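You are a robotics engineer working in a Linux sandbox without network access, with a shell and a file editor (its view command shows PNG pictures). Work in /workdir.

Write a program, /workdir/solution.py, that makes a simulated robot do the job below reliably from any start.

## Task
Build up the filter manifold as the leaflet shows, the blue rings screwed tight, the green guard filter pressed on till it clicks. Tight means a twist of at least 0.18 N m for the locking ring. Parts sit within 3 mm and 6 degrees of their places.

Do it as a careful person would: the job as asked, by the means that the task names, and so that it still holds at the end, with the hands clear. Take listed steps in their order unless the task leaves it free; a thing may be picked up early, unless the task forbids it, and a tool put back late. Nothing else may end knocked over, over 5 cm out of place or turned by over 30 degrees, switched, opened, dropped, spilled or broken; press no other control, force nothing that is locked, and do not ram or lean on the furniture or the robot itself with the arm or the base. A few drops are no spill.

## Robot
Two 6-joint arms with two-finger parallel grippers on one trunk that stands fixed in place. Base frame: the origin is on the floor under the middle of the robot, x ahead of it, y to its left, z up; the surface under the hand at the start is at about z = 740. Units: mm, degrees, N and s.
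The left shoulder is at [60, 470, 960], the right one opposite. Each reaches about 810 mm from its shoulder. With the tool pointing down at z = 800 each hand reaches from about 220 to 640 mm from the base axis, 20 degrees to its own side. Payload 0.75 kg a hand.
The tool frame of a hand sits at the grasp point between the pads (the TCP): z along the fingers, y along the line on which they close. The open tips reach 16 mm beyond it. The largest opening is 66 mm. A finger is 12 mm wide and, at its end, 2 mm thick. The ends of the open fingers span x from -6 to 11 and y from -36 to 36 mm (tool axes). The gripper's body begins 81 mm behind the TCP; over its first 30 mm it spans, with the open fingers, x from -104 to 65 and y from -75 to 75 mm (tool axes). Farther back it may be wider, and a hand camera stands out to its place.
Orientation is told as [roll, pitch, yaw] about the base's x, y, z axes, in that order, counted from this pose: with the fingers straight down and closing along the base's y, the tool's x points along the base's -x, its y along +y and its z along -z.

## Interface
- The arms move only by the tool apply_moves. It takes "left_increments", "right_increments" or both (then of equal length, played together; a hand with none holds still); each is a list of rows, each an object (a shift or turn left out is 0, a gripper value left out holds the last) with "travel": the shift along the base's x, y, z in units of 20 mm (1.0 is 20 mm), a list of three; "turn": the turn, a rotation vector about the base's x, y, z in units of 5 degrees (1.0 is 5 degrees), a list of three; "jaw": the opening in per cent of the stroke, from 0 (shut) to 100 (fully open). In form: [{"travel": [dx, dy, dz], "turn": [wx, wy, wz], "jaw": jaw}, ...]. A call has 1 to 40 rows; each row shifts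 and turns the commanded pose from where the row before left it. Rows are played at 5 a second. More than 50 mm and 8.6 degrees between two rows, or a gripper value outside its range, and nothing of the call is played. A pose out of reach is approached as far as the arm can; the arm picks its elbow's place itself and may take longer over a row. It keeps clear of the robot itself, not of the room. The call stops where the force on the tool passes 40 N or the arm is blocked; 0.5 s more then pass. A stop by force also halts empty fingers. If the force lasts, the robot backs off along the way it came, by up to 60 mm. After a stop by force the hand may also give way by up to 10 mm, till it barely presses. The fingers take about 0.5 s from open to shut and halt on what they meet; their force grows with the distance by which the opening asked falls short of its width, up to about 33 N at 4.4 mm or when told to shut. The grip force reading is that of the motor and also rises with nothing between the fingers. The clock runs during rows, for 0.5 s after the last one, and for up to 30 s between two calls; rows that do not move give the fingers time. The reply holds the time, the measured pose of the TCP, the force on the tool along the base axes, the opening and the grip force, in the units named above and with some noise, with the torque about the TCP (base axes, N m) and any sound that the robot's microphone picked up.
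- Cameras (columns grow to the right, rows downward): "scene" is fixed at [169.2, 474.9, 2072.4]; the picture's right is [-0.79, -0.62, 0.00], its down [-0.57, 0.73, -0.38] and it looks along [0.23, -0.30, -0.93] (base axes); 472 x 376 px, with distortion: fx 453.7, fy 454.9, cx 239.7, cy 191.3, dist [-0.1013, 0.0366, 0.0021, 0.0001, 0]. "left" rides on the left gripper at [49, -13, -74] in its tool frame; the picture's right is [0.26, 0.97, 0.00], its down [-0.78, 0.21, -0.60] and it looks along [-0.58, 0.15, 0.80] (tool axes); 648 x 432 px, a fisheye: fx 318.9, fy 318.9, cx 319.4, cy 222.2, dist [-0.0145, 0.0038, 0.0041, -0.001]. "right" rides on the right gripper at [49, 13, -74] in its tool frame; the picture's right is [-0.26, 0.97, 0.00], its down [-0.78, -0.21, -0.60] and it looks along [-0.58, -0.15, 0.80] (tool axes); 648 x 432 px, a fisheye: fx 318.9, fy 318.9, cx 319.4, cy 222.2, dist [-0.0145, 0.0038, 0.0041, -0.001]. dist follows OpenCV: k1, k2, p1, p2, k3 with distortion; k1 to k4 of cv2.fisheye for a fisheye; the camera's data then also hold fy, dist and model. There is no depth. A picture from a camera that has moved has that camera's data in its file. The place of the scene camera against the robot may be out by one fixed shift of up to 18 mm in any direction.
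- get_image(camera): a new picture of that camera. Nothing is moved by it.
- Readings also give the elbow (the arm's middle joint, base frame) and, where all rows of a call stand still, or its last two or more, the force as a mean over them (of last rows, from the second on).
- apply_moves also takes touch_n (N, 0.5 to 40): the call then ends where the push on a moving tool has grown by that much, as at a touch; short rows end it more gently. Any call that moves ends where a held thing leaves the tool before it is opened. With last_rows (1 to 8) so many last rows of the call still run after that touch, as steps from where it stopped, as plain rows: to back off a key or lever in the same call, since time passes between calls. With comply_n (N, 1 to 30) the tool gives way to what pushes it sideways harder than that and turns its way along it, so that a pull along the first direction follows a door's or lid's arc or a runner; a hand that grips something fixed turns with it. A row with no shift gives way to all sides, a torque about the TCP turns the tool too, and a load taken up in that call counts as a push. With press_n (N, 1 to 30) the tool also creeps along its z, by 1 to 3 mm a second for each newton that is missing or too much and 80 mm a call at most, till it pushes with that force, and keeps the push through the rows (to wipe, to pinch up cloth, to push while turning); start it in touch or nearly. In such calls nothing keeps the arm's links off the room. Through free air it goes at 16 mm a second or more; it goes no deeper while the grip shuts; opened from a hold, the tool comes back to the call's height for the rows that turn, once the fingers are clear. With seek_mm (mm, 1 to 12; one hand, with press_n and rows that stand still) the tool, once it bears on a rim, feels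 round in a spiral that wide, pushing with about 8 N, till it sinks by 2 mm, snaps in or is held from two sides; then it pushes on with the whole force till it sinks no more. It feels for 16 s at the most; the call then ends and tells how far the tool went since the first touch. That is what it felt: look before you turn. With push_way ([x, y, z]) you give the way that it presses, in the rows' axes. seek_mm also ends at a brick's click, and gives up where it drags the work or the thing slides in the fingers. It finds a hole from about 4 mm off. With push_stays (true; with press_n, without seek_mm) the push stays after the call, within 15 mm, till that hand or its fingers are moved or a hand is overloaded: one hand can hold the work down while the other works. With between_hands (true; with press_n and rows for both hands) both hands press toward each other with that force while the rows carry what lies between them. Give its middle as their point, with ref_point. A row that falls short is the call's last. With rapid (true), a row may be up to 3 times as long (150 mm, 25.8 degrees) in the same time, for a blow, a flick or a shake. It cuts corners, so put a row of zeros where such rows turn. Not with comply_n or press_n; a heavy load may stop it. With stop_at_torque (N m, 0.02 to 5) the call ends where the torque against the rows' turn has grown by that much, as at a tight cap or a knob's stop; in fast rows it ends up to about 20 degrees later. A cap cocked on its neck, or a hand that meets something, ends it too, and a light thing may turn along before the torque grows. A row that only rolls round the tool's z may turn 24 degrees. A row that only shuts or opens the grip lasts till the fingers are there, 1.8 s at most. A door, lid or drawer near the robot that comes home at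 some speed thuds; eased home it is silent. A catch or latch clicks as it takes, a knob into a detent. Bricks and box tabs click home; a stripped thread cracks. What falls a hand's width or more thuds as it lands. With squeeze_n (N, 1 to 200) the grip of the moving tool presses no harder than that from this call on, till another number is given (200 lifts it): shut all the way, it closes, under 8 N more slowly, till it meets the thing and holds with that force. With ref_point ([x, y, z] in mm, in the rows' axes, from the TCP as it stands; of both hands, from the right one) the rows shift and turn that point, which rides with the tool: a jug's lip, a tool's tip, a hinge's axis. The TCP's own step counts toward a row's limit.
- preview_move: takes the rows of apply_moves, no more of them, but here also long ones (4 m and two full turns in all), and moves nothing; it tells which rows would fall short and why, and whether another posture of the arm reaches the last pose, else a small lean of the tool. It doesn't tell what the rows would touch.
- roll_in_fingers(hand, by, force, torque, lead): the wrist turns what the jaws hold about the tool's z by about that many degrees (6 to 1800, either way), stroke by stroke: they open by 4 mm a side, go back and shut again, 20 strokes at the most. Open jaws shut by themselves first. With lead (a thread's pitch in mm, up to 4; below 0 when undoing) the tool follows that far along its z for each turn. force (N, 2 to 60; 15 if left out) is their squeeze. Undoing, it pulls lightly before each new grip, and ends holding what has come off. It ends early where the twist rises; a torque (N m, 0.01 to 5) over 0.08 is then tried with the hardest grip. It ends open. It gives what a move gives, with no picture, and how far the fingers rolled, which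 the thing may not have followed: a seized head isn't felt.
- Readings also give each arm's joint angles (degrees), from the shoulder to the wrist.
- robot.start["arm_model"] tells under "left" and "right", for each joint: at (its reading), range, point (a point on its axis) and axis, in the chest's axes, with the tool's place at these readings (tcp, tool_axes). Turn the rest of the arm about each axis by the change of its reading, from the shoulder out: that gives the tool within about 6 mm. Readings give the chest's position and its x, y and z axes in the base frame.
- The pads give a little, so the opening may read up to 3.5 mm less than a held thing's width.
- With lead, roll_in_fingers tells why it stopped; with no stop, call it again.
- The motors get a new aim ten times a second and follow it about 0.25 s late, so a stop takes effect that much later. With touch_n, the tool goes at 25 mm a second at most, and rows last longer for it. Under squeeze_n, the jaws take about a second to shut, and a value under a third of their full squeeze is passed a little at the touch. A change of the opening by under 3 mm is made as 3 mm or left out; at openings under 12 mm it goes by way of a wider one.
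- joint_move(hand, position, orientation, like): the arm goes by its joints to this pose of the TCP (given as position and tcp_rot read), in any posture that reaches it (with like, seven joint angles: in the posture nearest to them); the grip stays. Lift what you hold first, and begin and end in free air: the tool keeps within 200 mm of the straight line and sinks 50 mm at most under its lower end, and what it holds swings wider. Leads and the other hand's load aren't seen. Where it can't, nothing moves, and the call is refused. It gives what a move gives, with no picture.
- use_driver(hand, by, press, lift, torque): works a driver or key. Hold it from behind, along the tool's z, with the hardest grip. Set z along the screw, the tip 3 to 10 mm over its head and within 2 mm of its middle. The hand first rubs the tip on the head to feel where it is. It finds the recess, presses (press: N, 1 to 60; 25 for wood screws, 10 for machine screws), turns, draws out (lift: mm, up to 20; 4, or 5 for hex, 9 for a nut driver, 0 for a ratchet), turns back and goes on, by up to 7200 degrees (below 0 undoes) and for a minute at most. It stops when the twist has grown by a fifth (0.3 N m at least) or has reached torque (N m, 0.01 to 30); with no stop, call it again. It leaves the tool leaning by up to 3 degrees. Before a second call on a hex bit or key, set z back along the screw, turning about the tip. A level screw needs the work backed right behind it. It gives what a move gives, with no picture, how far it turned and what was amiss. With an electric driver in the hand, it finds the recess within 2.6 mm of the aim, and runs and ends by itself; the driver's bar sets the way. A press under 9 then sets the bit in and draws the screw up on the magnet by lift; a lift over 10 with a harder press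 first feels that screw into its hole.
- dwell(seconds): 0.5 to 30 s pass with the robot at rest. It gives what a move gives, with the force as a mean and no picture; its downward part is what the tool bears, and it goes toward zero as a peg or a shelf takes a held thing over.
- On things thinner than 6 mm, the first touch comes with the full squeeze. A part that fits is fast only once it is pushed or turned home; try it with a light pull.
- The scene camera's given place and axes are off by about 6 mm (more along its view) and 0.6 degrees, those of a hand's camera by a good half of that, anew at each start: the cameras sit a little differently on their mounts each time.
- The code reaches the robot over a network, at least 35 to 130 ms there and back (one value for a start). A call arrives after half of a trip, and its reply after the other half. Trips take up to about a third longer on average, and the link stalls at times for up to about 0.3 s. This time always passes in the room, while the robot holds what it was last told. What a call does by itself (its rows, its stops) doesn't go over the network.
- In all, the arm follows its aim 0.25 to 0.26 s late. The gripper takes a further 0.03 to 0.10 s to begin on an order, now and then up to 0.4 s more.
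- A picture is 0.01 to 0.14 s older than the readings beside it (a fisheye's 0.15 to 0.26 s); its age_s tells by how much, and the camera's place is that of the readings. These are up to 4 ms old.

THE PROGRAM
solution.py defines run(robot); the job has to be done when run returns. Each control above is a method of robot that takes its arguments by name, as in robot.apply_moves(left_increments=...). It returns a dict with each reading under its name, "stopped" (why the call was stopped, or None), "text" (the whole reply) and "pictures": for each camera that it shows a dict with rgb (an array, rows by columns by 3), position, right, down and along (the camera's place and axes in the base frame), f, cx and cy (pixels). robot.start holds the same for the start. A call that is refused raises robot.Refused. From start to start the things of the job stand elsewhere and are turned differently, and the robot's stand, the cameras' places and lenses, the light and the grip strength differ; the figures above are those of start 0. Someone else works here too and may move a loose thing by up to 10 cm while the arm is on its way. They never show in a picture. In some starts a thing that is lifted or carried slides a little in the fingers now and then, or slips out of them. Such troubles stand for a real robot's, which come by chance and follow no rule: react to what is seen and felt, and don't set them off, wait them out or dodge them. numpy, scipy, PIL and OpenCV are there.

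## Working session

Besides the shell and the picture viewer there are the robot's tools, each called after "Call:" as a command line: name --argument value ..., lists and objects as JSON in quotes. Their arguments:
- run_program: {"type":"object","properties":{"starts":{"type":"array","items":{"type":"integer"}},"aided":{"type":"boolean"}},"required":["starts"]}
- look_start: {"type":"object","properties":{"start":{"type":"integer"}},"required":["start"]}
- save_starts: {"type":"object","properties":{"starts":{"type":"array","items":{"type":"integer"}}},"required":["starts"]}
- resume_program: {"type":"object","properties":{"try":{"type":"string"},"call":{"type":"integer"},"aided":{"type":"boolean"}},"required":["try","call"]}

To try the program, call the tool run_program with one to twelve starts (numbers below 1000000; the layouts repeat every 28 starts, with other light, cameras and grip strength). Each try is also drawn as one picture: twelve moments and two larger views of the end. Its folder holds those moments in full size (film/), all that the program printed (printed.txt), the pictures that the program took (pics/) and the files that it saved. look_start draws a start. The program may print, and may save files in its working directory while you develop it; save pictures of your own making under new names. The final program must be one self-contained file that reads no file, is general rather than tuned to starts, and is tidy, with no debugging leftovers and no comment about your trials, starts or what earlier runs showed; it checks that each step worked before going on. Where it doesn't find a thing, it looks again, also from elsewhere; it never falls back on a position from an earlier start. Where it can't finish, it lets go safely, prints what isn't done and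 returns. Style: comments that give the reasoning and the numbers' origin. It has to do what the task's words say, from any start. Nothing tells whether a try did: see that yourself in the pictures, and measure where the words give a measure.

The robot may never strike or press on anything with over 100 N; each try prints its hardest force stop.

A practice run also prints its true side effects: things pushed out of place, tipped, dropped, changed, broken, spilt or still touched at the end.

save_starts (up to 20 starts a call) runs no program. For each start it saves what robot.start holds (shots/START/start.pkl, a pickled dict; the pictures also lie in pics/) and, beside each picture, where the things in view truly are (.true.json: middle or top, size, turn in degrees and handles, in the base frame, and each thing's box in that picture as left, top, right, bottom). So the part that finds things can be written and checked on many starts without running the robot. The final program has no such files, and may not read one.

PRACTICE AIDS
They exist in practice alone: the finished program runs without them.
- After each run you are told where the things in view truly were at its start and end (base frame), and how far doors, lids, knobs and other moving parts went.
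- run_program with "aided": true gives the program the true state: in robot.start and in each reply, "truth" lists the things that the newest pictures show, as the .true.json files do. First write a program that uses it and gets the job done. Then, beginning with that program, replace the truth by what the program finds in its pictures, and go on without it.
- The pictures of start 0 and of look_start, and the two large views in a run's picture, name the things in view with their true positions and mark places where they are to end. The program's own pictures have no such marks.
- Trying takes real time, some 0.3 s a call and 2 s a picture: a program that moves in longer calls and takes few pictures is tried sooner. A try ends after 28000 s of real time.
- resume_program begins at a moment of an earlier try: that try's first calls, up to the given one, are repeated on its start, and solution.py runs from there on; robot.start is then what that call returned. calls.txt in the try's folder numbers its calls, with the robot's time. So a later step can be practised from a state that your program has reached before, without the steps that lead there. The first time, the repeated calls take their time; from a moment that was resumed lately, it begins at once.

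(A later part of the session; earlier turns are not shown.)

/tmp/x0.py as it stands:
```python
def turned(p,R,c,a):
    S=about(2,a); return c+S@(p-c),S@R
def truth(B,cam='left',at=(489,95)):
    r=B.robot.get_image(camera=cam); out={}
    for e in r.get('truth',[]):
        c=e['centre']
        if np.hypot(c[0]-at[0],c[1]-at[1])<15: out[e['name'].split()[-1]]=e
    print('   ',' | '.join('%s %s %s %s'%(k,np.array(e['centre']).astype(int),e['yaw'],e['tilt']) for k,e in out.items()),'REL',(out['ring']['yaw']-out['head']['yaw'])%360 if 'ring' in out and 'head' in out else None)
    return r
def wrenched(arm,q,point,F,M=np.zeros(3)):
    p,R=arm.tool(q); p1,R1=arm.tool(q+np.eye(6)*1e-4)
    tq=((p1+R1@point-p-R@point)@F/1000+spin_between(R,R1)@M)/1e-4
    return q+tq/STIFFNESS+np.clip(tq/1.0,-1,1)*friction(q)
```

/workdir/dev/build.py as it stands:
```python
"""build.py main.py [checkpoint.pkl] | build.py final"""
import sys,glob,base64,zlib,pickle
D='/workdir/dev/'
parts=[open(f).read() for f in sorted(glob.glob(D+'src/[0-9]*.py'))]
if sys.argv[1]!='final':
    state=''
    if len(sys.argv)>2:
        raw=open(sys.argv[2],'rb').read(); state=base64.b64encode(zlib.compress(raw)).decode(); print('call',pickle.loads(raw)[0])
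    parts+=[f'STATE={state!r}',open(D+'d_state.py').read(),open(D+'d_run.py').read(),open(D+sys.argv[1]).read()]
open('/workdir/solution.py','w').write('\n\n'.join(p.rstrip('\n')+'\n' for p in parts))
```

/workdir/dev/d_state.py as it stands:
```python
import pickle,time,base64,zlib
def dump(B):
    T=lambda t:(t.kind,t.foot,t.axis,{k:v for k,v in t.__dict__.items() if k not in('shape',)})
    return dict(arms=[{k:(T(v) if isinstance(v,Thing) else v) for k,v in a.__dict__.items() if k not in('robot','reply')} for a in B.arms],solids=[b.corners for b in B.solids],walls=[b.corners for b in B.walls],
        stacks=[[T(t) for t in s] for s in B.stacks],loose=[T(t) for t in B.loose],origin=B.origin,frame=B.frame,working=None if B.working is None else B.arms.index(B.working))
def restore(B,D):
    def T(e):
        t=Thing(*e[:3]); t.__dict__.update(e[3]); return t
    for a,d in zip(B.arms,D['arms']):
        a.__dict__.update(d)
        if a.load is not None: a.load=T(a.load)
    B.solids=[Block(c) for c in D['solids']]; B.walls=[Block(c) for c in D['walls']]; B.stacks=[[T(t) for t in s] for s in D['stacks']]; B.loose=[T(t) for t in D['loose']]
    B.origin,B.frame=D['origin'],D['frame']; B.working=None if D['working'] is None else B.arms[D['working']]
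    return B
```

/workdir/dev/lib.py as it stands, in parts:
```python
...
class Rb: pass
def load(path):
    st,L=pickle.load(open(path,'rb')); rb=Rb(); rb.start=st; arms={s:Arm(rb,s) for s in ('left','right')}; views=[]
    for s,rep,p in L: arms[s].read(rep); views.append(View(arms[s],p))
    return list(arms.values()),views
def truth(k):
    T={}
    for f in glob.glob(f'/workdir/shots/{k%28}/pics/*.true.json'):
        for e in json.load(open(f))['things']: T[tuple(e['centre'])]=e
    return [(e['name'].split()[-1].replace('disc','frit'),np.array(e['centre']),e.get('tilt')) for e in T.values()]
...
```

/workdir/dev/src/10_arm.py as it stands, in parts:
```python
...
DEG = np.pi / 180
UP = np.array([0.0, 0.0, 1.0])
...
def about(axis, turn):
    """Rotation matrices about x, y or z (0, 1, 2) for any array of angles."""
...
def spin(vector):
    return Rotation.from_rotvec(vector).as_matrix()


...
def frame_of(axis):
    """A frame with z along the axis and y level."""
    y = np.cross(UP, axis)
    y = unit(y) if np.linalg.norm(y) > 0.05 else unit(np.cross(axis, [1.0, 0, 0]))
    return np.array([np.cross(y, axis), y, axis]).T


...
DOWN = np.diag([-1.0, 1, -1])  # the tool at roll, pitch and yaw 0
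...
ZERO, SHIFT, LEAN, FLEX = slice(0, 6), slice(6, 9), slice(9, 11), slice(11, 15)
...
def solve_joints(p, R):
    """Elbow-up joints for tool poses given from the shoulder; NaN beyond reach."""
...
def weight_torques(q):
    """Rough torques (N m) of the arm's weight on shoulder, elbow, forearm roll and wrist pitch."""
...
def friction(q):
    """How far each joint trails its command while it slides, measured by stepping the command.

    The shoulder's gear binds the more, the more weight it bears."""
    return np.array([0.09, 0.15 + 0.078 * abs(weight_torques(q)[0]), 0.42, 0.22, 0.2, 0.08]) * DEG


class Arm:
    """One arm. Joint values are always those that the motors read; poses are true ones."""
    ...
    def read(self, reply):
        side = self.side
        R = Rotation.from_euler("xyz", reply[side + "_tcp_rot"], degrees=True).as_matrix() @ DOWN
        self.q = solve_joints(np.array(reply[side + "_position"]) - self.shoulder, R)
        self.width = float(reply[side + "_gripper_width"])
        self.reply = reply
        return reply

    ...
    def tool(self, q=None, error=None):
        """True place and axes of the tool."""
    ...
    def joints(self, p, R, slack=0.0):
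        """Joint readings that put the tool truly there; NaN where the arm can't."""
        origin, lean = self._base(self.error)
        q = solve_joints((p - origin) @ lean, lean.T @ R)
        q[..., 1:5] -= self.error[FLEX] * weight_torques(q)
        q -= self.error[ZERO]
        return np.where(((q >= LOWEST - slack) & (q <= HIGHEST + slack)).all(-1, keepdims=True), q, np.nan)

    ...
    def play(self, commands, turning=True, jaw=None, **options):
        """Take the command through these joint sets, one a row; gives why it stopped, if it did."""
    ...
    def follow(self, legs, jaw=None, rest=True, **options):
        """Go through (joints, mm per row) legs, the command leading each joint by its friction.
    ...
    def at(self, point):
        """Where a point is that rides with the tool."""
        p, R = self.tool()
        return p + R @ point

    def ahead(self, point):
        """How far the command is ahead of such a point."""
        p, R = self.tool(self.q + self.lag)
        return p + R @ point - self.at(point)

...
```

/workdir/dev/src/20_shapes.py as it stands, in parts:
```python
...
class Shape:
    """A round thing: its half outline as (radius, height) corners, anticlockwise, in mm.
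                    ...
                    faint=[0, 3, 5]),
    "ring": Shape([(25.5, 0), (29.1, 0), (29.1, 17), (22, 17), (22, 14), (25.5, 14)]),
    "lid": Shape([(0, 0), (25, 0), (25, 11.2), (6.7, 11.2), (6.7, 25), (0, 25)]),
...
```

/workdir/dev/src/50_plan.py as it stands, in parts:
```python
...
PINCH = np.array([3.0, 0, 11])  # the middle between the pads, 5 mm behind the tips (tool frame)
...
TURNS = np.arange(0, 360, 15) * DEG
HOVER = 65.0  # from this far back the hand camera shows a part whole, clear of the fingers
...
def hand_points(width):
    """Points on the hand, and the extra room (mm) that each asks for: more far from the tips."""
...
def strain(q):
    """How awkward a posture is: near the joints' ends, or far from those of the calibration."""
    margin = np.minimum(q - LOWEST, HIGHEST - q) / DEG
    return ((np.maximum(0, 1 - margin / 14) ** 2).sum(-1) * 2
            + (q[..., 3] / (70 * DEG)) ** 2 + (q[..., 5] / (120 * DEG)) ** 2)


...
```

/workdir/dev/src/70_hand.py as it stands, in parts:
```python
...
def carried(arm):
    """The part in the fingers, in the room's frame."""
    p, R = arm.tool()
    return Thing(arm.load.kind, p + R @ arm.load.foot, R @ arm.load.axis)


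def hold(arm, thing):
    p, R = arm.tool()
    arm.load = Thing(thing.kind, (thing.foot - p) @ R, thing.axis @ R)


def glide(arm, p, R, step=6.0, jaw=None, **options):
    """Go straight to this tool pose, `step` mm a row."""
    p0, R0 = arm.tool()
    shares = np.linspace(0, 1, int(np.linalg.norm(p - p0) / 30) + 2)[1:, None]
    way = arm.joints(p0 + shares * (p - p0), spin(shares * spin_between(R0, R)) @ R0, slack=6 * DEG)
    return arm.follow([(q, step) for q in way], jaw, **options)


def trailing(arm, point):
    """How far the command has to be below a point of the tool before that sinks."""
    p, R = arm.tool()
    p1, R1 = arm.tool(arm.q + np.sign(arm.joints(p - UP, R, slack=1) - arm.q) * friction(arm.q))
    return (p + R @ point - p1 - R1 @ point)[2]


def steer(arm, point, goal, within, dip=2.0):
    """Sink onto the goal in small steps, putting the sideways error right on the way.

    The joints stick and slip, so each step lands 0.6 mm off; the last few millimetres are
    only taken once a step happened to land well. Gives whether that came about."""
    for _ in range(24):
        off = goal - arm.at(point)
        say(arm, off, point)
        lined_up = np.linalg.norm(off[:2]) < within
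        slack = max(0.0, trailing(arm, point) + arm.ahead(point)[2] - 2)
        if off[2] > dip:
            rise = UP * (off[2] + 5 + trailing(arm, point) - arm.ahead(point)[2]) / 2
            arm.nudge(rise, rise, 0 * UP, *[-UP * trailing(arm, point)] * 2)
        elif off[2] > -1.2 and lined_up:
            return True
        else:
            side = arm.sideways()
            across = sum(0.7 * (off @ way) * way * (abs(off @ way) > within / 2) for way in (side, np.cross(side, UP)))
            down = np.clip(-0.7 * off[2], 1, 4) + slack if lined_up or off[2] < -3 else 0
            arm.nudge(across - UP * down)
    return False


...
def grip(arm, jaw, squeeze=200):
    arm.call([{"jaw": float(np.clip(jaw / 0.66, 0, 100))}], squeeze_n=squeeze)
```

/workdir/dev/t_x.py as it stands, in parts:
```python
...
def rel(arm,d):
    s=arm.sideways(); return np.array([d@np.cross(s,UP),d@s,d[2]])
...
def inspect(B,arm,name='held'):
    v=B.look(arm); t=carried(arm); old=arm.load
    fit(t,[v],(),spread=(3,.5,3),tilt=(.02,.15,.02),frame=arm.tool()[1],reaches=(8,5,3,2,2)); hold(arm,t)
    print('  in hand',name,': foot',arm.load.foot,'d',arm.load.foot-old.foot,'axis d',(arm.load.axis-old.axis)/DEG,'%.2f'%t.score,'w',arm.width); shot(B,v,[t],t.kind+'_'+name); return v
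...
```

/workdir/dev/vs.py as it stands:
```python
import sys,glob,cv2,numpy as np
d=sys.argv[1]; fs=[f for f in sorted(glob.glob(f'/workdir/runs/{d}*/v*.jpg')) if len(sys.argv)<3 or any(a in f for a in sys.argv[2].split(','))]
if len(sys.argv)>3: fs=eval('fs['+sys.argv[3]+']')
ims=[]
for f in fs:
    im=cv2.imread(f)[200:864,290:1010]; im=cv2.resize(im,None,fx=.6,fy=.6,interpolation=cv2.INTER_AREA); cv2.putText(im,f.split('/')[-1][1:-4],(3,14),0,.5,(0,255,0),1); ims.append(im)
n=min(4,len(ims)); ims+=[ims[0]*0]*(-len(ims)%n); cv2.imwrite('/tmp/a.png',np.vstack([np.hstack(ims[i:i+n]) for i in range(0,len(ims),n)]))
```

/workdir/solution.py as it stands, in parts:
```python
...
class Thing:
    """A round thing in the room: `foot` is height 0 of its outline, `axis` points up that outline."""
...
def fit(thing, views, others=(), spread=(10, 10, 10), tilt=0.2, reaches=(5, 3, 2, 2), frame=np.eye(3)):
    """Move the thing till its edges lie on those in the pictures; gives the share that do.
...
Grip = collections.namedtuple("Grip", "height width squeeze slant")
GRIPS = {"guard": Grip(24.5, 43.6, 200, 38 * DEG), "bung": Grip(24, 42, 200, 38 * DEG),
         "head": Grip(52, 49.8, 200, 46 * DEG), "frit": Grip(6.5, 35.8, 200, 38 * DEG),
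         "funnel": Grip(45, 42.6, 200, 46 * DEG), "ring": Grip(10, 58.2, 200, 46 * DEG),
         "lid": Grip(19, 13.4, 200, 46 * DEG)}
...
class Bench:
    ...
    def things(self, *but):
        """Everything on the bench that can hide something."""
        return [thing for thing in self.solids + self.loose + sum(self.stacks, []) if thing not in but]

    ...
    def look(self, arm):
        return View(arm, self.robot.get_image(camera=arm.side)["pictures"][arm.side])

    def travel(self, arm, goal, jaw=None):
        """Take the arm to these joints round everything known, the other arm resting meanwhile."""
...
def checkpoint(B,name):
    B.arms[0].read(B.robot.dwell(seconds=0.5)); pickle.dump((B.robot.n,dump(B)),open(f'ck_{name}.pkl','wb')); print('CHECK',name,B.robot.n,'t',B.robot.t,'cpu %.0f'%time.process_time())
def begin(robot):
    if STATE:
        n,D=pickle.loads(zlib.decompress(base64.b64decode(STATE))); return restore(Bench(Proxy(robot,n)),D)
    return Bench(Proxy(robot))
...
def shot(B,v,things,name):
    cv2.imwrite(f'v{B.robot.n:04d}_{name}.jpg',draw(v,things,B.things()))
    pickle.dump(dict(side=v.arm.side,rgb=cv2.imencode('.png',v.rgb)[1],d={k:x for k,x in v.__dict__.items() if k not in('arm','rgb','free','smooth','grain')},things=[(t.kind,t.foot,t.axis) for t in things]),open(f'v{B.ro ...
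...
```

Call:
resume_program --try "030_start0" --call 350 --aided true

```text
start 0: the program ran to its end; ended at 698 s after 73 calls; force stops 0; side effects: none; picture: runs/031_start0/film.png
truly, at the start (base frame, mm): rubber bung middle [670.0, 311.0, 754.0], turned 127.0 degrees; filter head middle [770.0, 306.0, 773.0], turned -19.0 degrees; frit disc middle [364.0, 165.0, 757.0], turned -90.0 degrees; filter funnel middle [615.0, -9.0, 771.0], turned 128.0 degrees; funnel lid middle [534.0, -273.0, 752.0], turned -50.0 degrees; rubber bung middle [523.0, 434.0, 754.0], turned -124.0 degrees; filter head middle [528.0, 48.0, 773.0], turned 162.0 degrees; frit disc middle [364.0, 95.0, 757.0], turned -90.0 degrees; filter funnel middle [502.0, -143.0, 771.0], turned 122.0 degrees; funnel lid middle [375.0, -168.0, 752.0], turned -68.0 degrees; rubber bung middle [346.0, 271.0, 754.0], turned -153.0 degrees; filter head middle [596.0, 177.0, 779.0], turned -140.0 degrees; frit disc middle [364.0, 25.0, 757.0], turned -90.0 degrees; filter funnel middle [361.0, -78.0, 771.0], turned 122.0 degrees; funnel lid middle [391.0, -267.0, 752.0], turned -102.0 degrees; locking ring middle [430.0, 322.0, 748.0], turned 24.0 degrees
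truly, at the end (base frame, mm): rubber bung middle [670.0, 311.0, 754.0], turned 127.0 degrees; filter head middle [770.0, 306.0, 773.0], turned -19.0 degrees; filter funnel middle [489.0, 95.0, 881.0], turned 73.0 degrees; funnel lid middle [534.0, -273.0, 752.0], turned -50.0 degrees; rubber bung middle [523.0, 434.0, 754.0], turned -124.0 degrees; filter head middle [489.0, 96.0, 817.0], turned 122.0 degrees; filter funnel middle [502.0, -143.0, 771.0], turned 122.0 degrees; funnel lid middle [375.0, -168.0, 752.0], turned -68.0 degrees; rubber bung middle [489.0, 96.0, 800.0], turned 111.0 degrees; filter head middle [596.0, 177.0, 779.0], turned -140.0 degrees; frit disc middle [364.0, 25.0, 757.0], turned -90.0 degrees; filter funnel middle [361.0, -78.0, 771.0], turned 122.0 degrees; funnel lid middle [391.0, -267.0, 752.0], turned -102.0 degrees; locking ring middle [489.0, 96.0, 850.0], turned -36.0 degrees; locking ring middle [326.0, 365.0, 748.0], turned 142.0 degrees; locking ring middle [697.0, 417.0, 748.0], turned -126.0 degrees
 lag [3.33, 3.99, 0.92, 1.22, 0.96, -0.07] w 58.0 None None
   10 off [-3.5 -0.1 -9. ] F [13.9 -7.6 22.2] T [0.1, 0.15, 0.02] lag [3.27, 3.18, 0.97, 1.49, 1.22, 0.38] w 57.2 None None
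   -10 off [ -4.7   0.  -10. ] F [ 3.7 -8.4 18.5] T [-0.14, -0.17, 0.08] lag [3.08, 2.7, 1.77, 2.39, 0.14, -0.19] w 57.0 None None
   -30 off [ -6.    1.4 -10. ] F [ 0.9 -7.6 19.9] T [0.13, -0.04, 0.03] lag [2.88, 2.48, 2.2, 2.88, -0.73, -0.13] w 56.8 None None
    funnel [488 101 881] -121.0 4 | head [488  97 818] -72.0 4 | bung [488  96 800] 122.0 2 | ring [488  99 851] 131.0 4 REL 203.0
N 20 side 12 M 0.0 off [-0.4  2.6 -0. ] F [  5.9 -14.1  24.1] T [-0.69, 0.46, 0.08] lag [6.26, 3.8, 1.47, 2.66, 0.94, 0.79] w 58.0 None None
   10 off [-1.   2.5 -6.9] F [ 14.3 -14.3  24. ] T [-0.01, 0.3, 0.15] lag [6.5, 2.58, 2.47, 2.23, 0.17, 1.54] w 58.0 None None
   -10 off [-2.9  2.  -6.8] F [  7.6 -14.9  22.2] T [-0.04, 0.3, 0.15] lag [6.29, 2.82, 2.12, 3.31, 0.05, 1.16] w 58.0 None None
   -30 off [-5.8  7.9 -8.3] F [  2.  -13.   24.3] T [0.03, 0.37, 0.11] lag [5.65, 2.37, 2.79, 3.82, -1.49, 0.68] w 57.2 None None
    head [490 100 820] -125.0 11 | bung [489  96 803] 119.0 9 | ring [490 106 852] 78.0 11 REL 203.0
N 20 side 0 M 0.5 off [0.4 2.4 0. ] F [18.3 -0.2 27.7] T [-0.04, 0.26, 0.12] lag [-0.2, 4.0, 1.35, -0.21, 1.53, 0.32] w 57.2 None None
   10 off [ 0.1  0.1 -1.5] F [ 4.9 -1.8 23.4] T [-0.27, -0.26, 0.06] lag [-0.05, 3.49, 1.95, 0.53, 0.89, 0.5] w 57.2 None None
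   -10 off [-0.3 -1.6 -1.9] F [ 6.3 -2.3 25.6] T [-0.09, -0.34, 0.12] lag [-0.03, 3.49, 1.74, 1.46, 0.89, 0.08] w 57.0 None None
   -30 off [-1.4 -2.4 -2.2] F [-5.8 -2.  22.4] T [-0.04, -0.42, 0.05] lag [0.18, 2.88, 2.79, 1.43, -0.73, -0.36] w 57.0 None None
    funnel [486  96 881] 130.0 1 | head [487  95 817] 179.0 1 | bung [488  95 800] 113.0 0 | ring [487  96 851] 21.0 1 REL 202.0
N 20 side 0 M 1.0 off [-1.2  0.9 -2.2] F [22.9 -0.7 26.6] T [-0.16, 0.26, 0.18] lag [0.15, 3.76, 1.59, -0.09, 1.33, 0.97] w 57.4 None None
   10 off [-1.  -0.9 -1.9] F [17.4 -1.8 25. ] T [0.1, 0.21, 0.13] lag [0.39, 3.66, 1.65, 0.44, 1.14, 1.0] w 57.6 None None
   -10 off [-0.5 -2.3 -2.4] F [ 6.6 -1.2 22.6] T [-0.14, -0.2, 0.1] lag [0.42, 3.22, 2.19, 1.28, 0.42, 0.29] w 57.6 None None
   -30 off [-2.1 -2.7 -2.8] F [-2.  -2.6 21.2] T [-0.12, -0.24, 0.12] lag [0.4, 3.25, 1.86, 1.76, -0.11, 0.01] w 57.2 None None
    funnel [484  99 882] 70.0 4 | head [487  96 818] 119.0 4 | bung [488  95 800] 109.0 2 | ring [486  97 851] -39.0 4 REL 202.0
```

```bash
cd /workdir; cut -c1-200 runs/031_start0/printed.txt | head -30
```

```text
    funnel [489  96 881] 166.0 0 | head [489  96 817] -145.0 0 | bung [488  96 800] 149.0 0 | ring [489  96 850] 63.0 0 REL 208.0
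N 0 side 0 M 0.0 off [-1.2 -2.2 -6.2] F [15.1 -0.6 -1.7] T [0.31, 0.17, 0.02] lag [0.27, -0.97, 0.67, -0.12, -0.65, 0.01] w 57.4 None None
   10 off [-0.9 -1.1 -6. ] F [11.5 -0.3 -4. ] T [0.05, -0.06, 0.01] lag [-0.07, -0.91, 0.62, 0.53, -0.52, -0.13] w 57.4 None None
   -10 off [-1.  -0.6 -5.9] F [ 4.3  0.7 -3.8] T [-0.1, -0.24, 0.02] lag [-0.42, -1.28, 1.36, 1.36, -1.37, -0.61] w 57.4 None None
   -30 off [-1.2 -1.1 -2.2] F [-6.6  0.4 -4.1] T [-0.02, -0.29, -0.02] lag [-0.46, -0.98, 1.46, 1.57, -1.77, -0.74] w 57.4 None None
    funnel [491  95 885] 105.0 2 | head [489  95 821] 153.0 2 | bung [488  95 800] 146.0 0 | ring [490  95 855] 1.0 2 REL 208.0
N 10 side 0 M 0.0 off [ 0.2 -0.8  1.2] F [ 0.3 -0.7 17.1] T [-0.2, -0.03, 0.03] lag [0.02, 2.42, 1.1, -0.21, 0.28, 0.02] w 58.0 None None
   10 off [-0.3 -0.8  1.1] F [-2.6  1.  16.8] T [-0.03, -0.11, 0.08] lag [-0.2, 2.32, 1.3, 0.58, 0.03, 0.19] w 58.0 None None
   -10 off [-0.9 -2.   1.2] F [-7.6 -1.2 15.9] T [0.08, -0.33, 0.06] lag [-0.23, 1.87, 2.19, 1.24, -1.04, -0.7] w 58.0 None None
   -30 off [-1.4 -1.6  1.3] F [-4.4 -0.8 15.6] T [0.18, -0.38, 0.04] lag [-0.35, 1.63, 2.64, 1.61, -1.72, -0.96] w 58.0 None None
    funnel [488  96 881] 46.0 1 | head [488  95 817] 94.0 1 | bung [488  95 800] 142.0 0 | ring [488  96 851] -59.0 1 REL 207.0
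N 20 side 0 M 0.0 off [-0.  -1.4  1.5] F [ 1.7 -0.6 30.9] T [-0.13, -0.04, -0.06] lag [0.09, 3.94, 1.55, -0.61, 0.74, 0.09] w 57.2 None None
   10 off [-1.9 -1.  -1.9] F [ 8.9  0.2 28.7] T [0.32, 0.0, 0.12] lag [-0.14, 3.5, 1.77, 0.25, 0.37, 0.5] w 57.2 None None
   -10 off [-1.9 -1.8 -2.1] F [14.  -0.2 28. ] T [0.43, 0.02, 0.08] lag [-0.17, 3.36, 2.01, 0.98, 0.17, 0.2] w 57.2 None None
   -30 off [-3.1 -1.7 -2.1] F [-8.6 -1.6 22.6] T [0.05, -0.51, 0.05] lag [-0.24, 3.26, 2.18, 1.54, -0.37, -0.28] w 57.2 None None
    funnel [487  96 881] -8.0 1 | head [488  95 817] 41.0 1 | bung [488  95 800] 138.0 0 | ring [488  96 850] -116.0 1 REL 203.0
N 27 side 0 M 0.0 off [-1.2  0.4 -3.8] F [11.   1.1 28.4] T [-0.05, -0.07, 0.0] lag [-0.25, 4.46, 1.86, -0.43, 1.1, 0.45] w 57.4 None None
   10 off [-2.1 -1.8 -9. ] F [22.2  0.5 28. ] T [0.1, 0.22, 0.12] lag [-0.11, 3.61, 2.53, 0.28, 0.7, 0.58] w 57.4 None None
   -10 off [ -3.3  -3.1 -10.4] F [21.3 -0.7 26.9] T [0.13, 0.07, 0.13] lag [-0.25, 3.37, 2.69, 1.57, 0.38, 0.47] w 57.4 None None
   -30 off [ -6.7  -2.3 -10.9] F [-3.4 -0.6 22.9] T [-0.04, -0.48, 0.11] lag [-0.26, 3.38, 2.61, 1.91, -0.5, -0.04] w 56.8 None None
    funnel [481 102 882] -69.0 7 | head [486  96 818] -20.0 7 | bung [488  95 801] 133.0 4 | ring [484  99 852] -177.0 7 REL 203.0
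N 20 side 6 M 0.0 off [-2.4 -0.8 -1.3] F [ 6.1 -6.8 27. ] T [-0.16, 0.21, 0.03] lag [3.33, 3.99, 0.92, 1.22, 0.96, -0.07] w 58.0 None None
   10 off [-3.5 -0.1 -9. ] F [13.9 -7.6 22.2] T [0.1, 0.15, 0.02] lag [3.27, 3.18, 0.97, 1.49, 1.22, 0.38] w 57.2 None None
   -10 off [ -4.7   0.  -10. ] F [ 3.7 -8.4 18.5] T [-0.14, -0.17, 0.08] lag [3.08, 2.7, 1.77, 2.39, 0.14, -0.19] w 57.0 None None
   -30 off [ -6.    1.4 -10. ] F [ 0.9 -7.6 19.9] T [0.13, -0.04, 0.03] lag [2.88, 2.48, 2.2, 2.88, -0.73, -0.13] w 56.8 None None
    funnel [488 101 881] -121.0 4 | head [488  97 818] -72.0 4 | bung [488  96 800] 122.0 2 | ring [488  99 851] 131.0 4 REL 203.0
N 20 side 12 M 0.0 off [-0.4  2.6 -0. ] F [  5.9 -14.1  24.1] T [-0.69, 0.46, 0.08] lag [6.26, 3.8, 1.47, 2.66, 0.94, 0.79] w 58.0 None None
   10 off [-1.   2.5 -6.9] F [ 14.3 -14.3  24. ] T [-0.01, 0.3, 0.15] lag [6.5, 2.58, 2.47, 2.23, 0.17, 1.54] w 58.0 None None
   -10 off [-2.9  2.  -6.8] F [  7.6 -14.9  22.2] T [-0.04, 0.3, 0.15] lag [6.29, 2.82, 2.12, 3.31, 0.05, 1.16] w 58.0 None None
   -30 off [-5.8  7.9 -8.3] F [  2.  -13.   24.3] T [0.03, 0.37, 0.11] lag [5.65, 2.37, 2.79, 3.82, -1.49, 0.68] w 57.2 None None
```

```bash
cd /workdir
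python3 - <<'E'
import re
s=open('dev/src/20_shapes.py').read()
s=s.replace('''"ring": Shape([(25.5, 0), (29.1, 0), (29.1, 17), (22, 17), (22, 14), (25.5, 14)]),''','''"ring": Shape([(25.5, 0), (29.1, 0), (29.1, 17), (22, 17), (22, 11.5), (25.5, 11.5)]),
    # Head, frit, funnel and ring screwed together.
    "unit": Shape([(0, 0), (4.5, 0), (4.5, 30), (24.9, 38), (24.9, 57.8), (29.1, 57.8), (29.1, 74.8),
                   (21.3, 74.8), (21.3, 128), (20, 128), (20, 68.5), (0, 68.5)], faint=[2, 4, 10]),''')
open('dev/src/20_shapes.py','w').write(s)
E
cat > /tmp/m.py <<'E'
exec(open('/workdir/dev/lib.py').read())
from scipy.spatial import cKDTree
rb=Rb(); rb.start=pickle.load(open('/workdir/shots/0/start.pkl','rb'))
L,Rt=Arm(rb,'left'),Arm(rb,'right')
print(rb.start['arm_model']['left']['range'])
seen=set()
for k in range(28):
    fr=sorted([c for n,c,t in truth(k) if n=='frit'],key=lambda c:c[1]); m=np.median(fr,0); seen.add((round((m[0]+125-389)/50)*50+389,round((m[1]-45)/50)*50+45))
print(sorted(seen))
def poses(foot,axis,h,slant,turn):
    R=frame_of(axis)@about(2,turn)@about(1,-slant)@DOWN
    return foot+axis*h-R@PINCH,R
res=[]
for x,y,z in itertools.product((330,400,470),(-60,0,60),(1000,1060)):
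  for tilt in (25,35):
    for head in range(60,181,20):
        axis=about(2,head*DEG)@about(1,tilt*DEG)@UP; foot=np.array([x,y,z])-axis*66
        for hs in (105,112.5,120):
            p,R=poses(foot,axis,47,hs*DEG,TURNS); c=np.nan_to_num(np.maximum(strain(Rt.joints(p,R)),strain(Rt.joints(p-HOVER*R[...,2],R))),nan=99); j=c.argmin()
            if c[j]>1.5: continue
            H=cKDTree(p[j]+hand_points(66)[0]@R[j].T); worst=0; info=[]
            for s in (0,15,30):
                p2,R2=poses(foot,axis,67,s*DEG,TURNS); c2=np.nan_to_num(strain(L.joints(p2,R2)),nan=99)
                gap=np.array([H.query(a+hand_points(58)[0]@b.T)[0].min() if cc<9 else 0 for a,b,cc in zip(p2,R2,c2)])
                c2=c2+np.maximum(0,45-gap)/10; c3=np.max([np.roll(c2,i) for i in range(4)],0); info.append((round(c3.min(),1),int(c3.argmin()*15))); worst=max(worst,c3.min())
            res.append((worst+c[j],x,y,z,tilt,head,hs,j*15,Rt.joints(p[j],R[j])/DEG,info))
for r in sorted(res,key=lambda r:r[0])[:14]: print(*r)
E
time python3 /tmp/m.py
```

```text
[[-175.0, 175.0], [-104.0, 70.0], [0.0, 0.0], [2.0, 178.0], [-175.0, 175.0], [-105.0, 126.0], [-175.0, 175.0]]
[(389, 45), (389, 95), (439, 45), (439, 95), (439, 145), (489, 45), (489, 95), (539, 45), (539, 95)]
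real	0m1.608s
user	0m1.513s
sys	0m0.085s
```

```bash
cd /workdir; sed -i 's/if c\[j\]>1.5: continue/if c[j]>4: continue/; s/for hs in (105,112.5,120)/for hs in (90,97.5,105,112.5)/; s/for tilt in (25,35)/for tilt in (30,40)/; s/range(60,181,20)/range(60,221,20)/; s/(1000,1060))/(980,1040,1100))/; s/itertools.product((330,400,470),(-60,0,60)/itertools.product((330,400,470),(-60,0,60,120)/' /tmp/m.py; time python3 /tmp/m.py
```

```text
[[-175.0, 175.0], [-104.0, 70.0], [0.0, 0.0], [2.0, 178.0], [-175.0, 175.0], [-105.0, 126.0], [-175.0, 175.0]]
[(389, 45), (389, 95), (439, 45), (439, 95), (439, 145), (489, 45), (489, 95), (539, 45), (539, 95)]
3.6153952090947454 470 120 1100 40 80 105 345 [ 51.4   34.4   55.77  26.9   26.56 -40.07] [(np.float64(3.1), 270), (np.float64(3.0), 285), (np.float64(3.0), 285)]
3.8167097021910585 400 120 1100 40 60 105 15 [ 53.83  26.73  68.66  47.02  27.98 -42.21] [(np.float64(3.1), 300), (np.float64(3.1), 315), (np.float64(3.0), 315)]
3.907562072680157 400 120 1100 40 80 105 0 [ 52.06  28.65  64.66  48.5   34.54 -55.58] [(np.float64(3.0), 285), (np.float64(3.1), 300), (np.float64(3.1), 300)]
3.9094177450029903 400 120 1100 40 60 97.5 0 [60.06 27.72 61.6  -0.1  33.18  0.12] [(np.float64(3.2), 285), (np.float64(3.2), 300), (np.float64(3.9), 300)]
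3.928588818460294 400 120 1100 30 60 90 0 [60.06 27.22 64.27 -0.12 28.5   0.13] [(np.float64(3.3), 285), (np.float64(3.4), 285), (np.float64(3.9), 285)]
3.9420474137146146 330 120 1100 40 80 105 0 [ 59.01  20.12  78.29  47.8   25.99 -53.96] [(np.float64(3.0), 285), (np.float64(3.1), 300), (np.float64(3.2), 300)]
3.942147766957539 400 60 1100 40 60 97.5 0 [56.18 16.58 79.01  7.08 27.14 -8.36] [(np.float64(3.3), 285), (np.float64(3.2), 300), (np.float64(3.9), 285)]
3.9593854117062146 470 120 1040 40 60 97.5 0 [ 53.51  37.9   55.67  11.15  29.57 -13.23] [(np.float64(3.3), 285), (np.float64(3.2), 300), (np.float64(3.9), 300)]
3.9616906376620524 400 120 1100 40 80 97.5 345 [ 58.71  27.26  63.23   6.49  30.76 -18.77] [(np.float64(3.2), 270), (np.float64(3.1), 285), (np.float64(3.9), 285)]
3.971254983365001 330 -60 1100 40 80 90 345 [ 53.77  -7.42 106.37  10.91  30.09 -26.05] [(np.float64(3.3), 270), (np.float64(3.3), 270), (np.float64(3.9), 270)]
3.9898869774113144 330 120 1100 40 60 97.5 0 [ 67.61  20.72  72.75 -12.96  29.89  15.39] [(np.float64(3.2), 285), (np.float64(3.2), 300), (np.float64(3.9), 300)]
4.017708006831683 470 120 1100 40 80 97.5 345 [ 52.23  38.27  44.4   13.96  39.62 -27.41] [(np.float64(3.2), 270), (np.float64(3.1), 285), (np.float64(3.9), 285)]
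4.019483116842035 400 120 1040 40 60 90 0 [60.06 32.01 61.7  -0.08 36.29  0.1 ] [(np.float64(3.5), 300), (np.float64(3.7), 285), (np.float64(4.0), 300)]
4.023736749223006 330 120 1100 30 60 90 0 [ 67.65  20.43  75.06 -15.5   25.55  17.89] [(np.float64(3.3), 285), (np.float64(3.4), 285), (np.float64(3.9), 285)]
real	0m46.877s
user	0m46.842s
sys	0m0.152s
```

```bash
cd /workdir; cat > /tmp/m.py <<'E'
exec(open('/workdir/dev/lib.py').read())
from scipy.spatial import cKDTree
rb=Rb(); rb.start=pickle.load(open('/workdir/shots/0/start.pkl','rb'))
L,Rt=Arm(rb,'left'),Arm(rb,'right')
def poses(foot,axis,h,slant,turn):
    R=frame_of(axis)@about(2,turn)@about(1,-slant)@DOWN
    return foot+axis*h-R@PINCH,R
res=[]; P=hand_points(66)[0]; body=P[P[:,2]<-30]
for x,y,z in itertools.product((330,400,470),(0,60,120),(1020,1060,1100)):
  for tilt in (30,38):
    for head in range(40,121,20):
        axis=about(2,head*DEG)@about(1,tilt*DEG)@UP; foot=np.array([x,y,z])-axis*66
        for hs in (97.5,105):
            p,R=poses(foot,axis,47,hs*DEG,TURNS); c=np.nan_to_num(np.maximum(strain(Rt.joints(p,R)),strain(Rt.joints(p-HOVER*R[...,2],R))),nan=99); j=c.argmin()
            if c[j]>2.5: continue
            H=cKDTree(p[j]+body@R[j].T); worst=0; info=[]
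            for s in (0,15,30):
                p2,R2=poses(foot,axis,67,s*DEG,TURNS); c2=np.nan_to_num(strain(L.joints(p2,R2)),nan=99)
                gap=np.array([H.query(a+body@b.T)[0].min() if cc<9 else 0 for a,b,cc in zip(p2,R2,c2)])
                c2=c2+np.maximum(0,50-gap)/10; c3=np.max([np.roll(c2,i) for i in range(4)],0); k=c3.argmin(); info.append('%.1f@%d gap%.0f %s'%(c3.min(),k*15,gap[k-3:k+1].min() if k>2 else gap[k],np.round(L.joints(p2[k],R2[k])/DEG).astype(int))); worst=max(worst,c3.min())
            res.append((worst+c[j],x,y,z,tilt,head,hs,j*15,np.round(Rt.joints(p[j],R[j])/DEG),info))
for r in sorted(res,key=lambda r:r[0])[:12]: print('%.2f'%r[0],*r[1:])
E
time python3 /tmp/m.py
```

```text
1.85 400 120 1100 38 60 97.5 0 [60. 27. 64. -0. 29.  0.] ['1.9@0 gap45 [-30  23  56 -38  98 -96]', '1.0@240 gap45 [-28  13  76 -46  79  31]', '1.6@225 gap48 [-25   8  91 -64  70  60]']
1.86 400 120 1100 38 80 97.5 345 [ 59.  27.  66.   8.  27. -20.] ['1.8@345 gap38 [-31  13  72 -36  81 -95]', '1.0@225 gap45 [-30   4  89 -45  63  34]', '1.7@210 gap48 [-26   1 102 -69  55  69]']
1.93 330 120 1100 38 60 97.5 0 [ 68.  20.  75. -15.  26.  17.] ['1.8@0 gap45 [-35  10  76 -38  90 -96]', '1.0@240 gap45 [-33   1  92 -46  73  30]', '1.7@225 gap48 [-29  -3 105 -65  64  61]']
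1.97 470 120 1100 38 80 97.5 345 [ 52.  37.  48.  16.  36. -29.] ['1.8@345 gap38 [-27  28  49 -36  90 -96]', '1.0@225 gap45 [-25  17  71 -45  69  34]', '1.6@210 gap48 [-22  13  86 -67  61  67]']
2.02 400 120 1100 38 60 105 15 [ 54.  26.  71.  53.  26. -48.] ['0.5@285 gap48 [-30  24  55 -39  99 -22]', '0.5@285 gap49 [-32  12  72 -33  79 -21]', '1.1@270 gap42 [-33   1  91 -38  56  -1]']
2.03 470 120 1100 38 80 105 0 [ 46.  40.  46.  49.  43. -55.] ['0.4@270 gap48 [-27  29  47 -36  91 -22]', '0.5@270 gap49 [-30  16  68 -31  69 -20]', '1.1@270 gap40 [-34   7  84 -23  47 -25]']
2.03 470 120 1060 38 80 97.5 345 [ 52.  37.  56.  20.  28. -34.] ['1.8@345 gap38 [-27  26  59 -36  83 -91]', '1.1@225 gap45 [-25  17  79 -47  64  40]', '1.7@210 gap48 [-22  15  91 -71  58  75]']
2.07 330 120 1100 38 80 97.5 345 [66. 20. 77. -7. 23. -2.] ['1.8@345 gap38 [-37   1  87 -35  75 -97]', '1.0@225 gap45 [-36  -7 102 -44  57  30]', '1.8@210 gap48 [-32 -10 114 -70  49  68]']
2.10 400 120 1100 38 80 105 0 [ 52.  28.  67.  54.  33. -61.] ['0.4@270 gap48 [-31  14  71 -35  82 -20]', '0.5@270 gap49 [-35   4  85 -29  62 -23]', '1.1@270 gap40 [-40  -4  97 -18  42 -33]']
2.13 330 120 1100 38 80 105 0 [ 59.  20.  80.  54.  24. -61.] ['0.4@270 gap48 [-37   2  86 -35  75 -23]', '0.5@270 gap49 [-42  -7  97 -26  57 -29]', '1.1@270 gap40 [-49 -13 107  -9  40 -46]']
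2.15 330 120 1100 38 40 97.5 15 [ 69.  20.  76. -25.  26.  39.] ['1.9@15 gap45 [-35  20  62 -38 106 -99]', '1.0@255 gap45 [-33  10  79 -44  88  27]', '1.5@240 gap48 [-29   4  94 -59  78  53]']
2.20 400 120 1060 38 60 97.5 0 [60. 28. 71. -0. 22.  0.] ['1.8@0 gap45 [-30  22  66 -38  92 -91]', '1.1@240 gap45 [-28  13  83 -47  74  37]', '1.7@225 gap48 [-25  10  96 -66  67  67]']/tmp/m.py:20: RuntimeWarning: invalid value encountered in cast
  c2=c2+np.maximum(0,50-gap)/10; c3=np.max([np.roll(c2,i) for i in range(4)],0); k=c3.argmin(); info.append('%.1f@%d gap%.0f %s'%(c3.min(),k*15,gap[k-3:k+1].min() if k>2 else gap[k],np.round(L.joints(p2[k],R2[k])/DEG).astype(int))); worst=max(worst,c3.min())

real	0m7.989s
user	0m8.128s
sys	0m0.044s
```

```bash
cd /workdir; python3 - <<'E'
s=open('dev/src/10_arm.py').read()
s=s.replace('''        q = solve_joints((p - origin) @ lean, lean.T @ R)
        q[..., 1:5] -= self.error[FLEX] * weight_torques(q)
        q -= self.error[ZERO]
''','''        bent = solve_joints((p - origin) @ lean, lean.T @ R)
        q = bent.copy()
        for _ in range(2):
            q[..., 1:5] = bent[..., 1:5] - self.error[FLEX] * weight_torques(q)
        q -= self.error[ZERO]
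''')
open('dev/src/10_arm.py','w').write(s)
s=open('dev/src/70_hand.py').read()
s=s.replace('''    p1, R1 = arm.tool(arm.q + np.sign(arm.joints(p - UP, R, slack=1) - arm.q) * friction(arm.q))
''','''    way = arm.joints(p - UP, R, slack=1) - arm.joints(p + UP, R, slack=1)
    p1, R1 = arm.tool(arm.q + np.clip(way / (0.05 * DEG), -1, 1) * friction(arm.q))
''')
s=s.replace("slack = max(0.0, trailing(arm, point) + arm.ahead(point)[2] - 2)","slack = np.clip(trailing(arm, point) + arm.ahead(point)[2] - 2, 0, 3)")
open('dev/src/70_hand.py','w').write(s)
E
cat > /tmp/x.py <<'E'
GRIPS['unit']=Grip(67.8,58.2,200,46*DEG)
def poses(t,h,slant,turn):
    R=frame_of(t.axis)@about(2,turn)@about(1,-slant)@DOWN
    return t.foot+t.axis*h-R@PINCH,R
def run(robot):
    B=begin(robot); L,Rt=B.arms; arm=L; st=B.stacks[1]
    arm.read(robot.start); c=np.array([489.5,92,847.1-5]); arm.lag*=0; arm.load=None
    del st[2:]; u=Thing('unit',st[1].foot-UP*2); st.append(u)
    p,R=arm.tool(); glide(arm,p+UP*20,R,step=8); v=B.look(arm); f0=u.foot.copy(); fit(u,[v],B.things(),spread=(2,2,1),tilt=.03,reaches=(6,4,2,2)); print('unit',u.foot-f0,u.axis/DEG,u.score); shot(B,v,[u],'unit')
    s=7.5*DEG; p,R=poses(u,67.8,s,330*DEG); goal=p+R@PINCH
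    glide(arm,p+UP*12,R,step=8,rest=False); steer(arm,PINCH,goal+UP*.5,1.2); grip(arm,0); hold(arm,u); st.pop(); print(rel(arm,arm.at(PINCH)-goal))
    p,R=arm.tool(); glide(arm,p+UP*60,R,step=6); inspect(B,arm)
    axis=about(2,60*DEG)@about(1,42*DEG)@UP; m=Thing('unit',np.array([400,120,1100])-axis*66,axis)
    p,R=poses(m,67.8,s,285*DEG); B.travel(arm,arm.joints(p,R)); print(arm.q/DEG); inspect(B,arm,'meet'); m=carried(arm)
    p,R=poses(m,47,103*DEG,0.); Rt.follow([(Rt.joints(p-HOVER*R[:,2],R),40)],66); v=B.look(Rt); f0=m.foot.copy(); a0=m.axis.copy()
    fit(m,[v],(),spread=(5,5,5),tilt=.03,reaches=(12,8,5,3,2,2)); print('holder sees',m.foot-f0,(m.axis-a0)/DEG,m.score); shot(B,v,[m],'holder')
    p,R=poses(m,47,103*DEG,0.); glide(Rt,p-20*R[:,2],R,step=8); print((Rt.tool()[0]-p)@R,Rt.reply['text'][:150]); v=B.look(Rt); f0=m.foot.copy()
    fit(m,[v],(),spread=(2,2,2),tilt=.02,reaches=(5,3,2,2)); print('holder sees',m.foot-f0,m.score); shot(B,v,[m],'holder2')
    p,R=poses(m,47,103*DEG,0.)
    for _ in range(3):
        glide(Rt,p,R,step=5); off=(Rt.tool()[0]-p)@R; print(off,Rt.reply['stopped'])
        if np.abs(off).max()<1.5: break
    grip(Rt,0); print(Rt.width); checkpoint(B,'met'); tr(B)
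    t=carried(arm); p0,R0=arm.tool(); q0=arm.q.copy()
    for a in np.arange(0,-70,-5):
        S=spin(t.axis*a*DEG); cmd=arm.joints(t.foot+S@(p0-t.foot),S@R0,slack=.1); arm.play([cmd]*4); r=arm.reply; Rt.read(r)
        print(a,'T',np.round(np.array(r['left_ft_torque'])@t.axis,2).tolist(),np.round(np.array(r['right_ft_torque'])@t.axis,2).tolist(),'Tz',np.round(np.array(r['left_ft_torque'])@arm.tool()[1][:,2],2),'lag',np.round((cmd-arm.q)/DEG,2).tolist(),r['stopped'],r.get('heard'),end=''); tr(B)
def tr(B):
    r=B.robot.get_image(camera='right'); out={e['name'].split()[-1]:e for e in r.get('truth',[]) if e['centre'][2]>950}
    print('   ',' | '.join('%s %s %s %s'%(k,np.array(e['centre']).astype(int),e['yaw'],e['tilt']) for k,e in out.items()))
E
cat dev/x_common.py /tmp/x0.py /tmp/x.py > dev/t_x.py; python3 dev/build.py t_x.py runs/028_start0/ck_ring_down.pkl; sed -i 's/Proxy(robot,n)),D)/Proxy(robot,350)),D)/' solution.py
```

```text
call 240
```

Call:
resume_program --try "030_start0" --call 350 --aided true

```text
start 0: the program ran to its end; ended at 598 s after 49 calls; force stops 0; side effects: mf ring0 is still touched; mf head1 is still touched; picture: runs/032_start0/film.png
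truly, at the start (base frame, mm): rubber bung middle [670.0, 311.0, 754.0], turned 127.0 degrees; filter head middle [770.0, 306.0, 773.0], turned -19.0 degrees; frit disc middle [364.0, 165.0, 757.0], turned -90.0 degrees; filter funnel middle [615.0, -9.0, 771.0], turned 128.0 degrees; funnel lid middle [534.0, -273.0, 752.0], turned -50.0 degrees; rubber bung middle [523.0, 434.0, 754.0], turned -124.0 degrees; filter head middle [528.0, 48.0, 773.0], turned 162.0 degrees; frit disc middle [364.0, 95.0, 757.0], turned -90.0 degrees; filter funnel middle [502.0, -143.0, 771.0], turned 122.0 degrees; funnel lid middle [375.0, -168.0, 752.0], turned -68.0 degrees; rubber bung middle [346.0, 271.0, 754.0], turned -153.0 degrees; filter head middle [596.0, 177.0, 779.0], turned -140.0 degrees; frit disc middle [364.0, 25.0, 757.0], turned -90.0 degrees; filter funnel middle [361.0, -78.0, 771.0], turned 122.0 degrees; funnel lid middle [391.0, -267.0, 752.0], turned -102.0 degrees; locking ring middle [430.0, 322.0, 748.0], turned 24.0 degrees
truly, at the end (base frame, mm): rubber bung middle [670.0, 311.0, 754.0], turned 127.0 degrees; filter head middle [770.0, 306.0, 773.0], turned -19.0 degrees; frit disc middle [364.0, 165.0, 757.0], turned -90.0 degrees; filter funnel middle [426.0, 134.0, 1125.0], turned 173.0 degrees; funnel lid middle [534.0, -273.0, 752.0], turned -50.0 degrees; rubber bung middle [523.0, 434.0, 754.0], turned -124.0 degrees; filter head middle [405.0, 97.0, 1077.0], turned -136.0 degrees; filter funnel middle [502.0, -143.0, 771.0], turned 122.0 degrees; funnel lid middle [375.0, -168.0, 752.0], turned -68.0 degrees; rubber bung middle [489.0, 95.0, 800.0], turned 149.0 degrees; filter head middle [596.0, 177.0, 779.0], turned -140.0 degrees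; frit disc middle [364.0, 25.0, 757.0], turned -90.0 degrees; filter funnel middle [361.0, -78.0, 771.0], turned 122.0 degrees; funnel lid middle [391.0, -267.0, 752.0], turned -102.0 degrees; locking ring middle [416.0, 116.0, 1102.0], turned 58.0 degrees; locking ring middle [326.0, 365.0, 748.0], turned 142.0 degrees
-0.0, 0.02, -0.0, -0.02, 0.01] None None    funnel [ 415  141 1119] 178.0 42 | head [ 394  103 1071] -130.0 42 | ring [ 405  123 1096] 87.0 42
-5 T 0.3 -0.24 Tz -0.26 lag [0.07, -0.13, 0.33, -0.26, -0.15, 2.05] None None    funnel [ 415  141 1119] 177.0 42 | head [ 395  103 1072] -130.0 42 | ring [ 405  123 1097] 83.0 42
-10 T 0.48 -0.4 Tz -0.45 lag [-0.16, -0.27, 0.26, 0.38, -0.03, 2.52] None None    funnel [ 416  140 1119] 177.0 43 | head [ 396  102 1072] -130.0 43 | ring [ 406  122 1096] 78.0 43
-15 T 0.59 -0.52 Tz -0.58 lag [-0.25, -0.31, 0.07, 0.65, 0.14, 3.65] None None    funnel [ 416  140 1118] 177.0 43 | head [ 396  102 1071] -131.0 43 | ring [ 406  122 1096] 73.0 43
-20 T 0.44 -0.39 Tz -0.41 lag [-0.13, -0.33, 0.38, 0.26, -0.19, 2.98] None None    funnel [ 418  140 1119] 177.0 43 | head [ 397  101 1072] -131.0 43 | ring [ 408  121 1096] 71.0 43
-25 T 0.85 -0.71 Tz -0.81 lag [-0.09, -0.3, 0.45, 0.04, -0.17, 5.1] None None    funnel [ 418  140 1119] 177.0 43 | head [ 398  101 1072] -131.0 43 | ring [ 408  121 1097] 68.0 43
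-30 T 0.99 -0.86 Tz -0.95 lag [-0.23, -0.23, 0.23, 0.36, -0.16, 5.85] None None    funnel [ 418  140 1119] 176.0 43 | head [ 397  101 1072] -133.0 43 | ring [ 408  122 1097] 64.0 43
-35 T 1.08 -0.91 Tz -1.04 lag [-0.23, -0.17, 0.33, 0.28, -0.23, 6.54] None None    funnel [ 418  140 1120] 175.0 43 | head [ 398  101 1073] -134.0 43 | ring [ 408  121 1098] 61.0 43
-40 T 1.01 -0.84 Tz -0.98 lag [-0.3, -0.04, 0.25, 0.4, -0.43, 6.08] None None    funnel [ 419  139 1121] 174.0 43 | head [ 399  100 1074] -136.0 43 | ring [ 409  121 1099] 59.0 43
-45 T 0.5 -0.44 Tz -0.48 lag [-0.49, -0.08, 0.21, 0.29, -0.69, 2.8] None None    funnel [ 421  137 1122] 174.0 43 | head [ 401   99 1075] -136.0 43 | ring [ 411  119 1100] 58.0 43
-50 T 0.69 -0.57 Tz -0.63 lag [-0.51, -0.05, 0.19, 0.02, -0.78, 3.86] None None    funnel [ 422  137 1123] 173.0 42 | head [ 402   99 1075] -136.0 42 | ring [ 412  119 1100] 58.0 42
-55 T 0.45 -0.39 Tz -0.42 lag [-0.74, -0.11, 0.09, 0.12, -0.77, 2.59] None None    funnel [ 424  136 1124] 173.0 42 | head [ 403   98 1076] -136.0 42 | ring [ 414  118 1101] 58.0 42
-60 T 0.37 -0.28 Tz -0.33 lag [-0.97, -0.19, -0.01, 0.01, -0.98, 2.32] None None    funnel [ 424  135 1124] 173.0 42 | head [ 404   97 1077] -136.0 42 | ring [ 414  117 1101] 58.0 42
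-65 T 0.46 -0.26 Tz -0.43 lag [-1.1, -0.45, 0.33, -0.05, -1.22, 3.03] None None    funnel [ 426  134 1125] 173.0 42 | head [ 405   97 1077] -136.0 42 | ring [ 416  116 1102] 58.0 42
```

```bash
cd /workdir; cut -c1-260 runs/032_start0/printed.txt | head -20; python3 dev/vs.py 032
```

```text
unit [-0.9  0.8 -0.1] [ 0.5 -0.3 57.3] 0.5123109685542862
(-1.2 -3.0 6.0|-18)(0.5 -2.6 5.5|-12)(1.1 -0.7 2.1|-8)(0.2 -0.6 -0.3|-11)[-0.4  0.6 -0.8]
  in hand held : foot [11.3 -0.3 76.9] d [-0.4  1.2 -0.5] axis d [ 0.4 -0.4 -0.1] 0.54 w 58.0
[-28.5  18.6  65.1 -40.6  89.3 -19.3]
  in hand meet : foot [11.8 -0.1 76.8] d [ 0.4  0.2 -0.1] axis d [-0.1  0.1  0. ] 0.54 w 58.0
holder sees [ 1.3 -2.6  0.3] [-0.1  0.2 -0.1] 0.7059526010628073
[  5.    0.9 -17.9] time: 569.6
left_position: [410.9, 131.7, 1107.6]
left_tcp_rot: [-40.9, 5.9, -13.4]
left_contact_force: [4.5, -1.6, -1.0]
left_ft_torque: [0.17, 0.03,
holder sees [-0.6  1.   0.6] 0.4285796012542761
[-2.2 -0.   1.4] None
[ 0.6 -2.4 -0.1] None
[-0.8  0.3 -0.6] None
48.8
CHECK met 370 t 577.1 cpu 2
    funnel [ 415  141 1119] 178.0 42 | head [ 394  103 1071] -130.0 42 | ring [ 405  123 1096] 87.0 42
0 T 0.06 -0.06 Tz -0.04 lag [0.0, -0.0, 0.02, -0.0, -0.02, 0.01] None None    funnel [ 415  141 1119] 178.0 42 | head [ 394  103 1071] -130.0 42 | ring [ 405  123 1096] 87.0 42
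-5 T 0.3 -0.24 Tz -0.26 lag [0.07, -0.13, 0.33, -0.26, -0.15, 2.05] None None    funnel [ 415  141 1119] 177.0 42 | head [ 395  103 1072] -130.0 42 | ring [ 405  123 1097] 83.0 42
```

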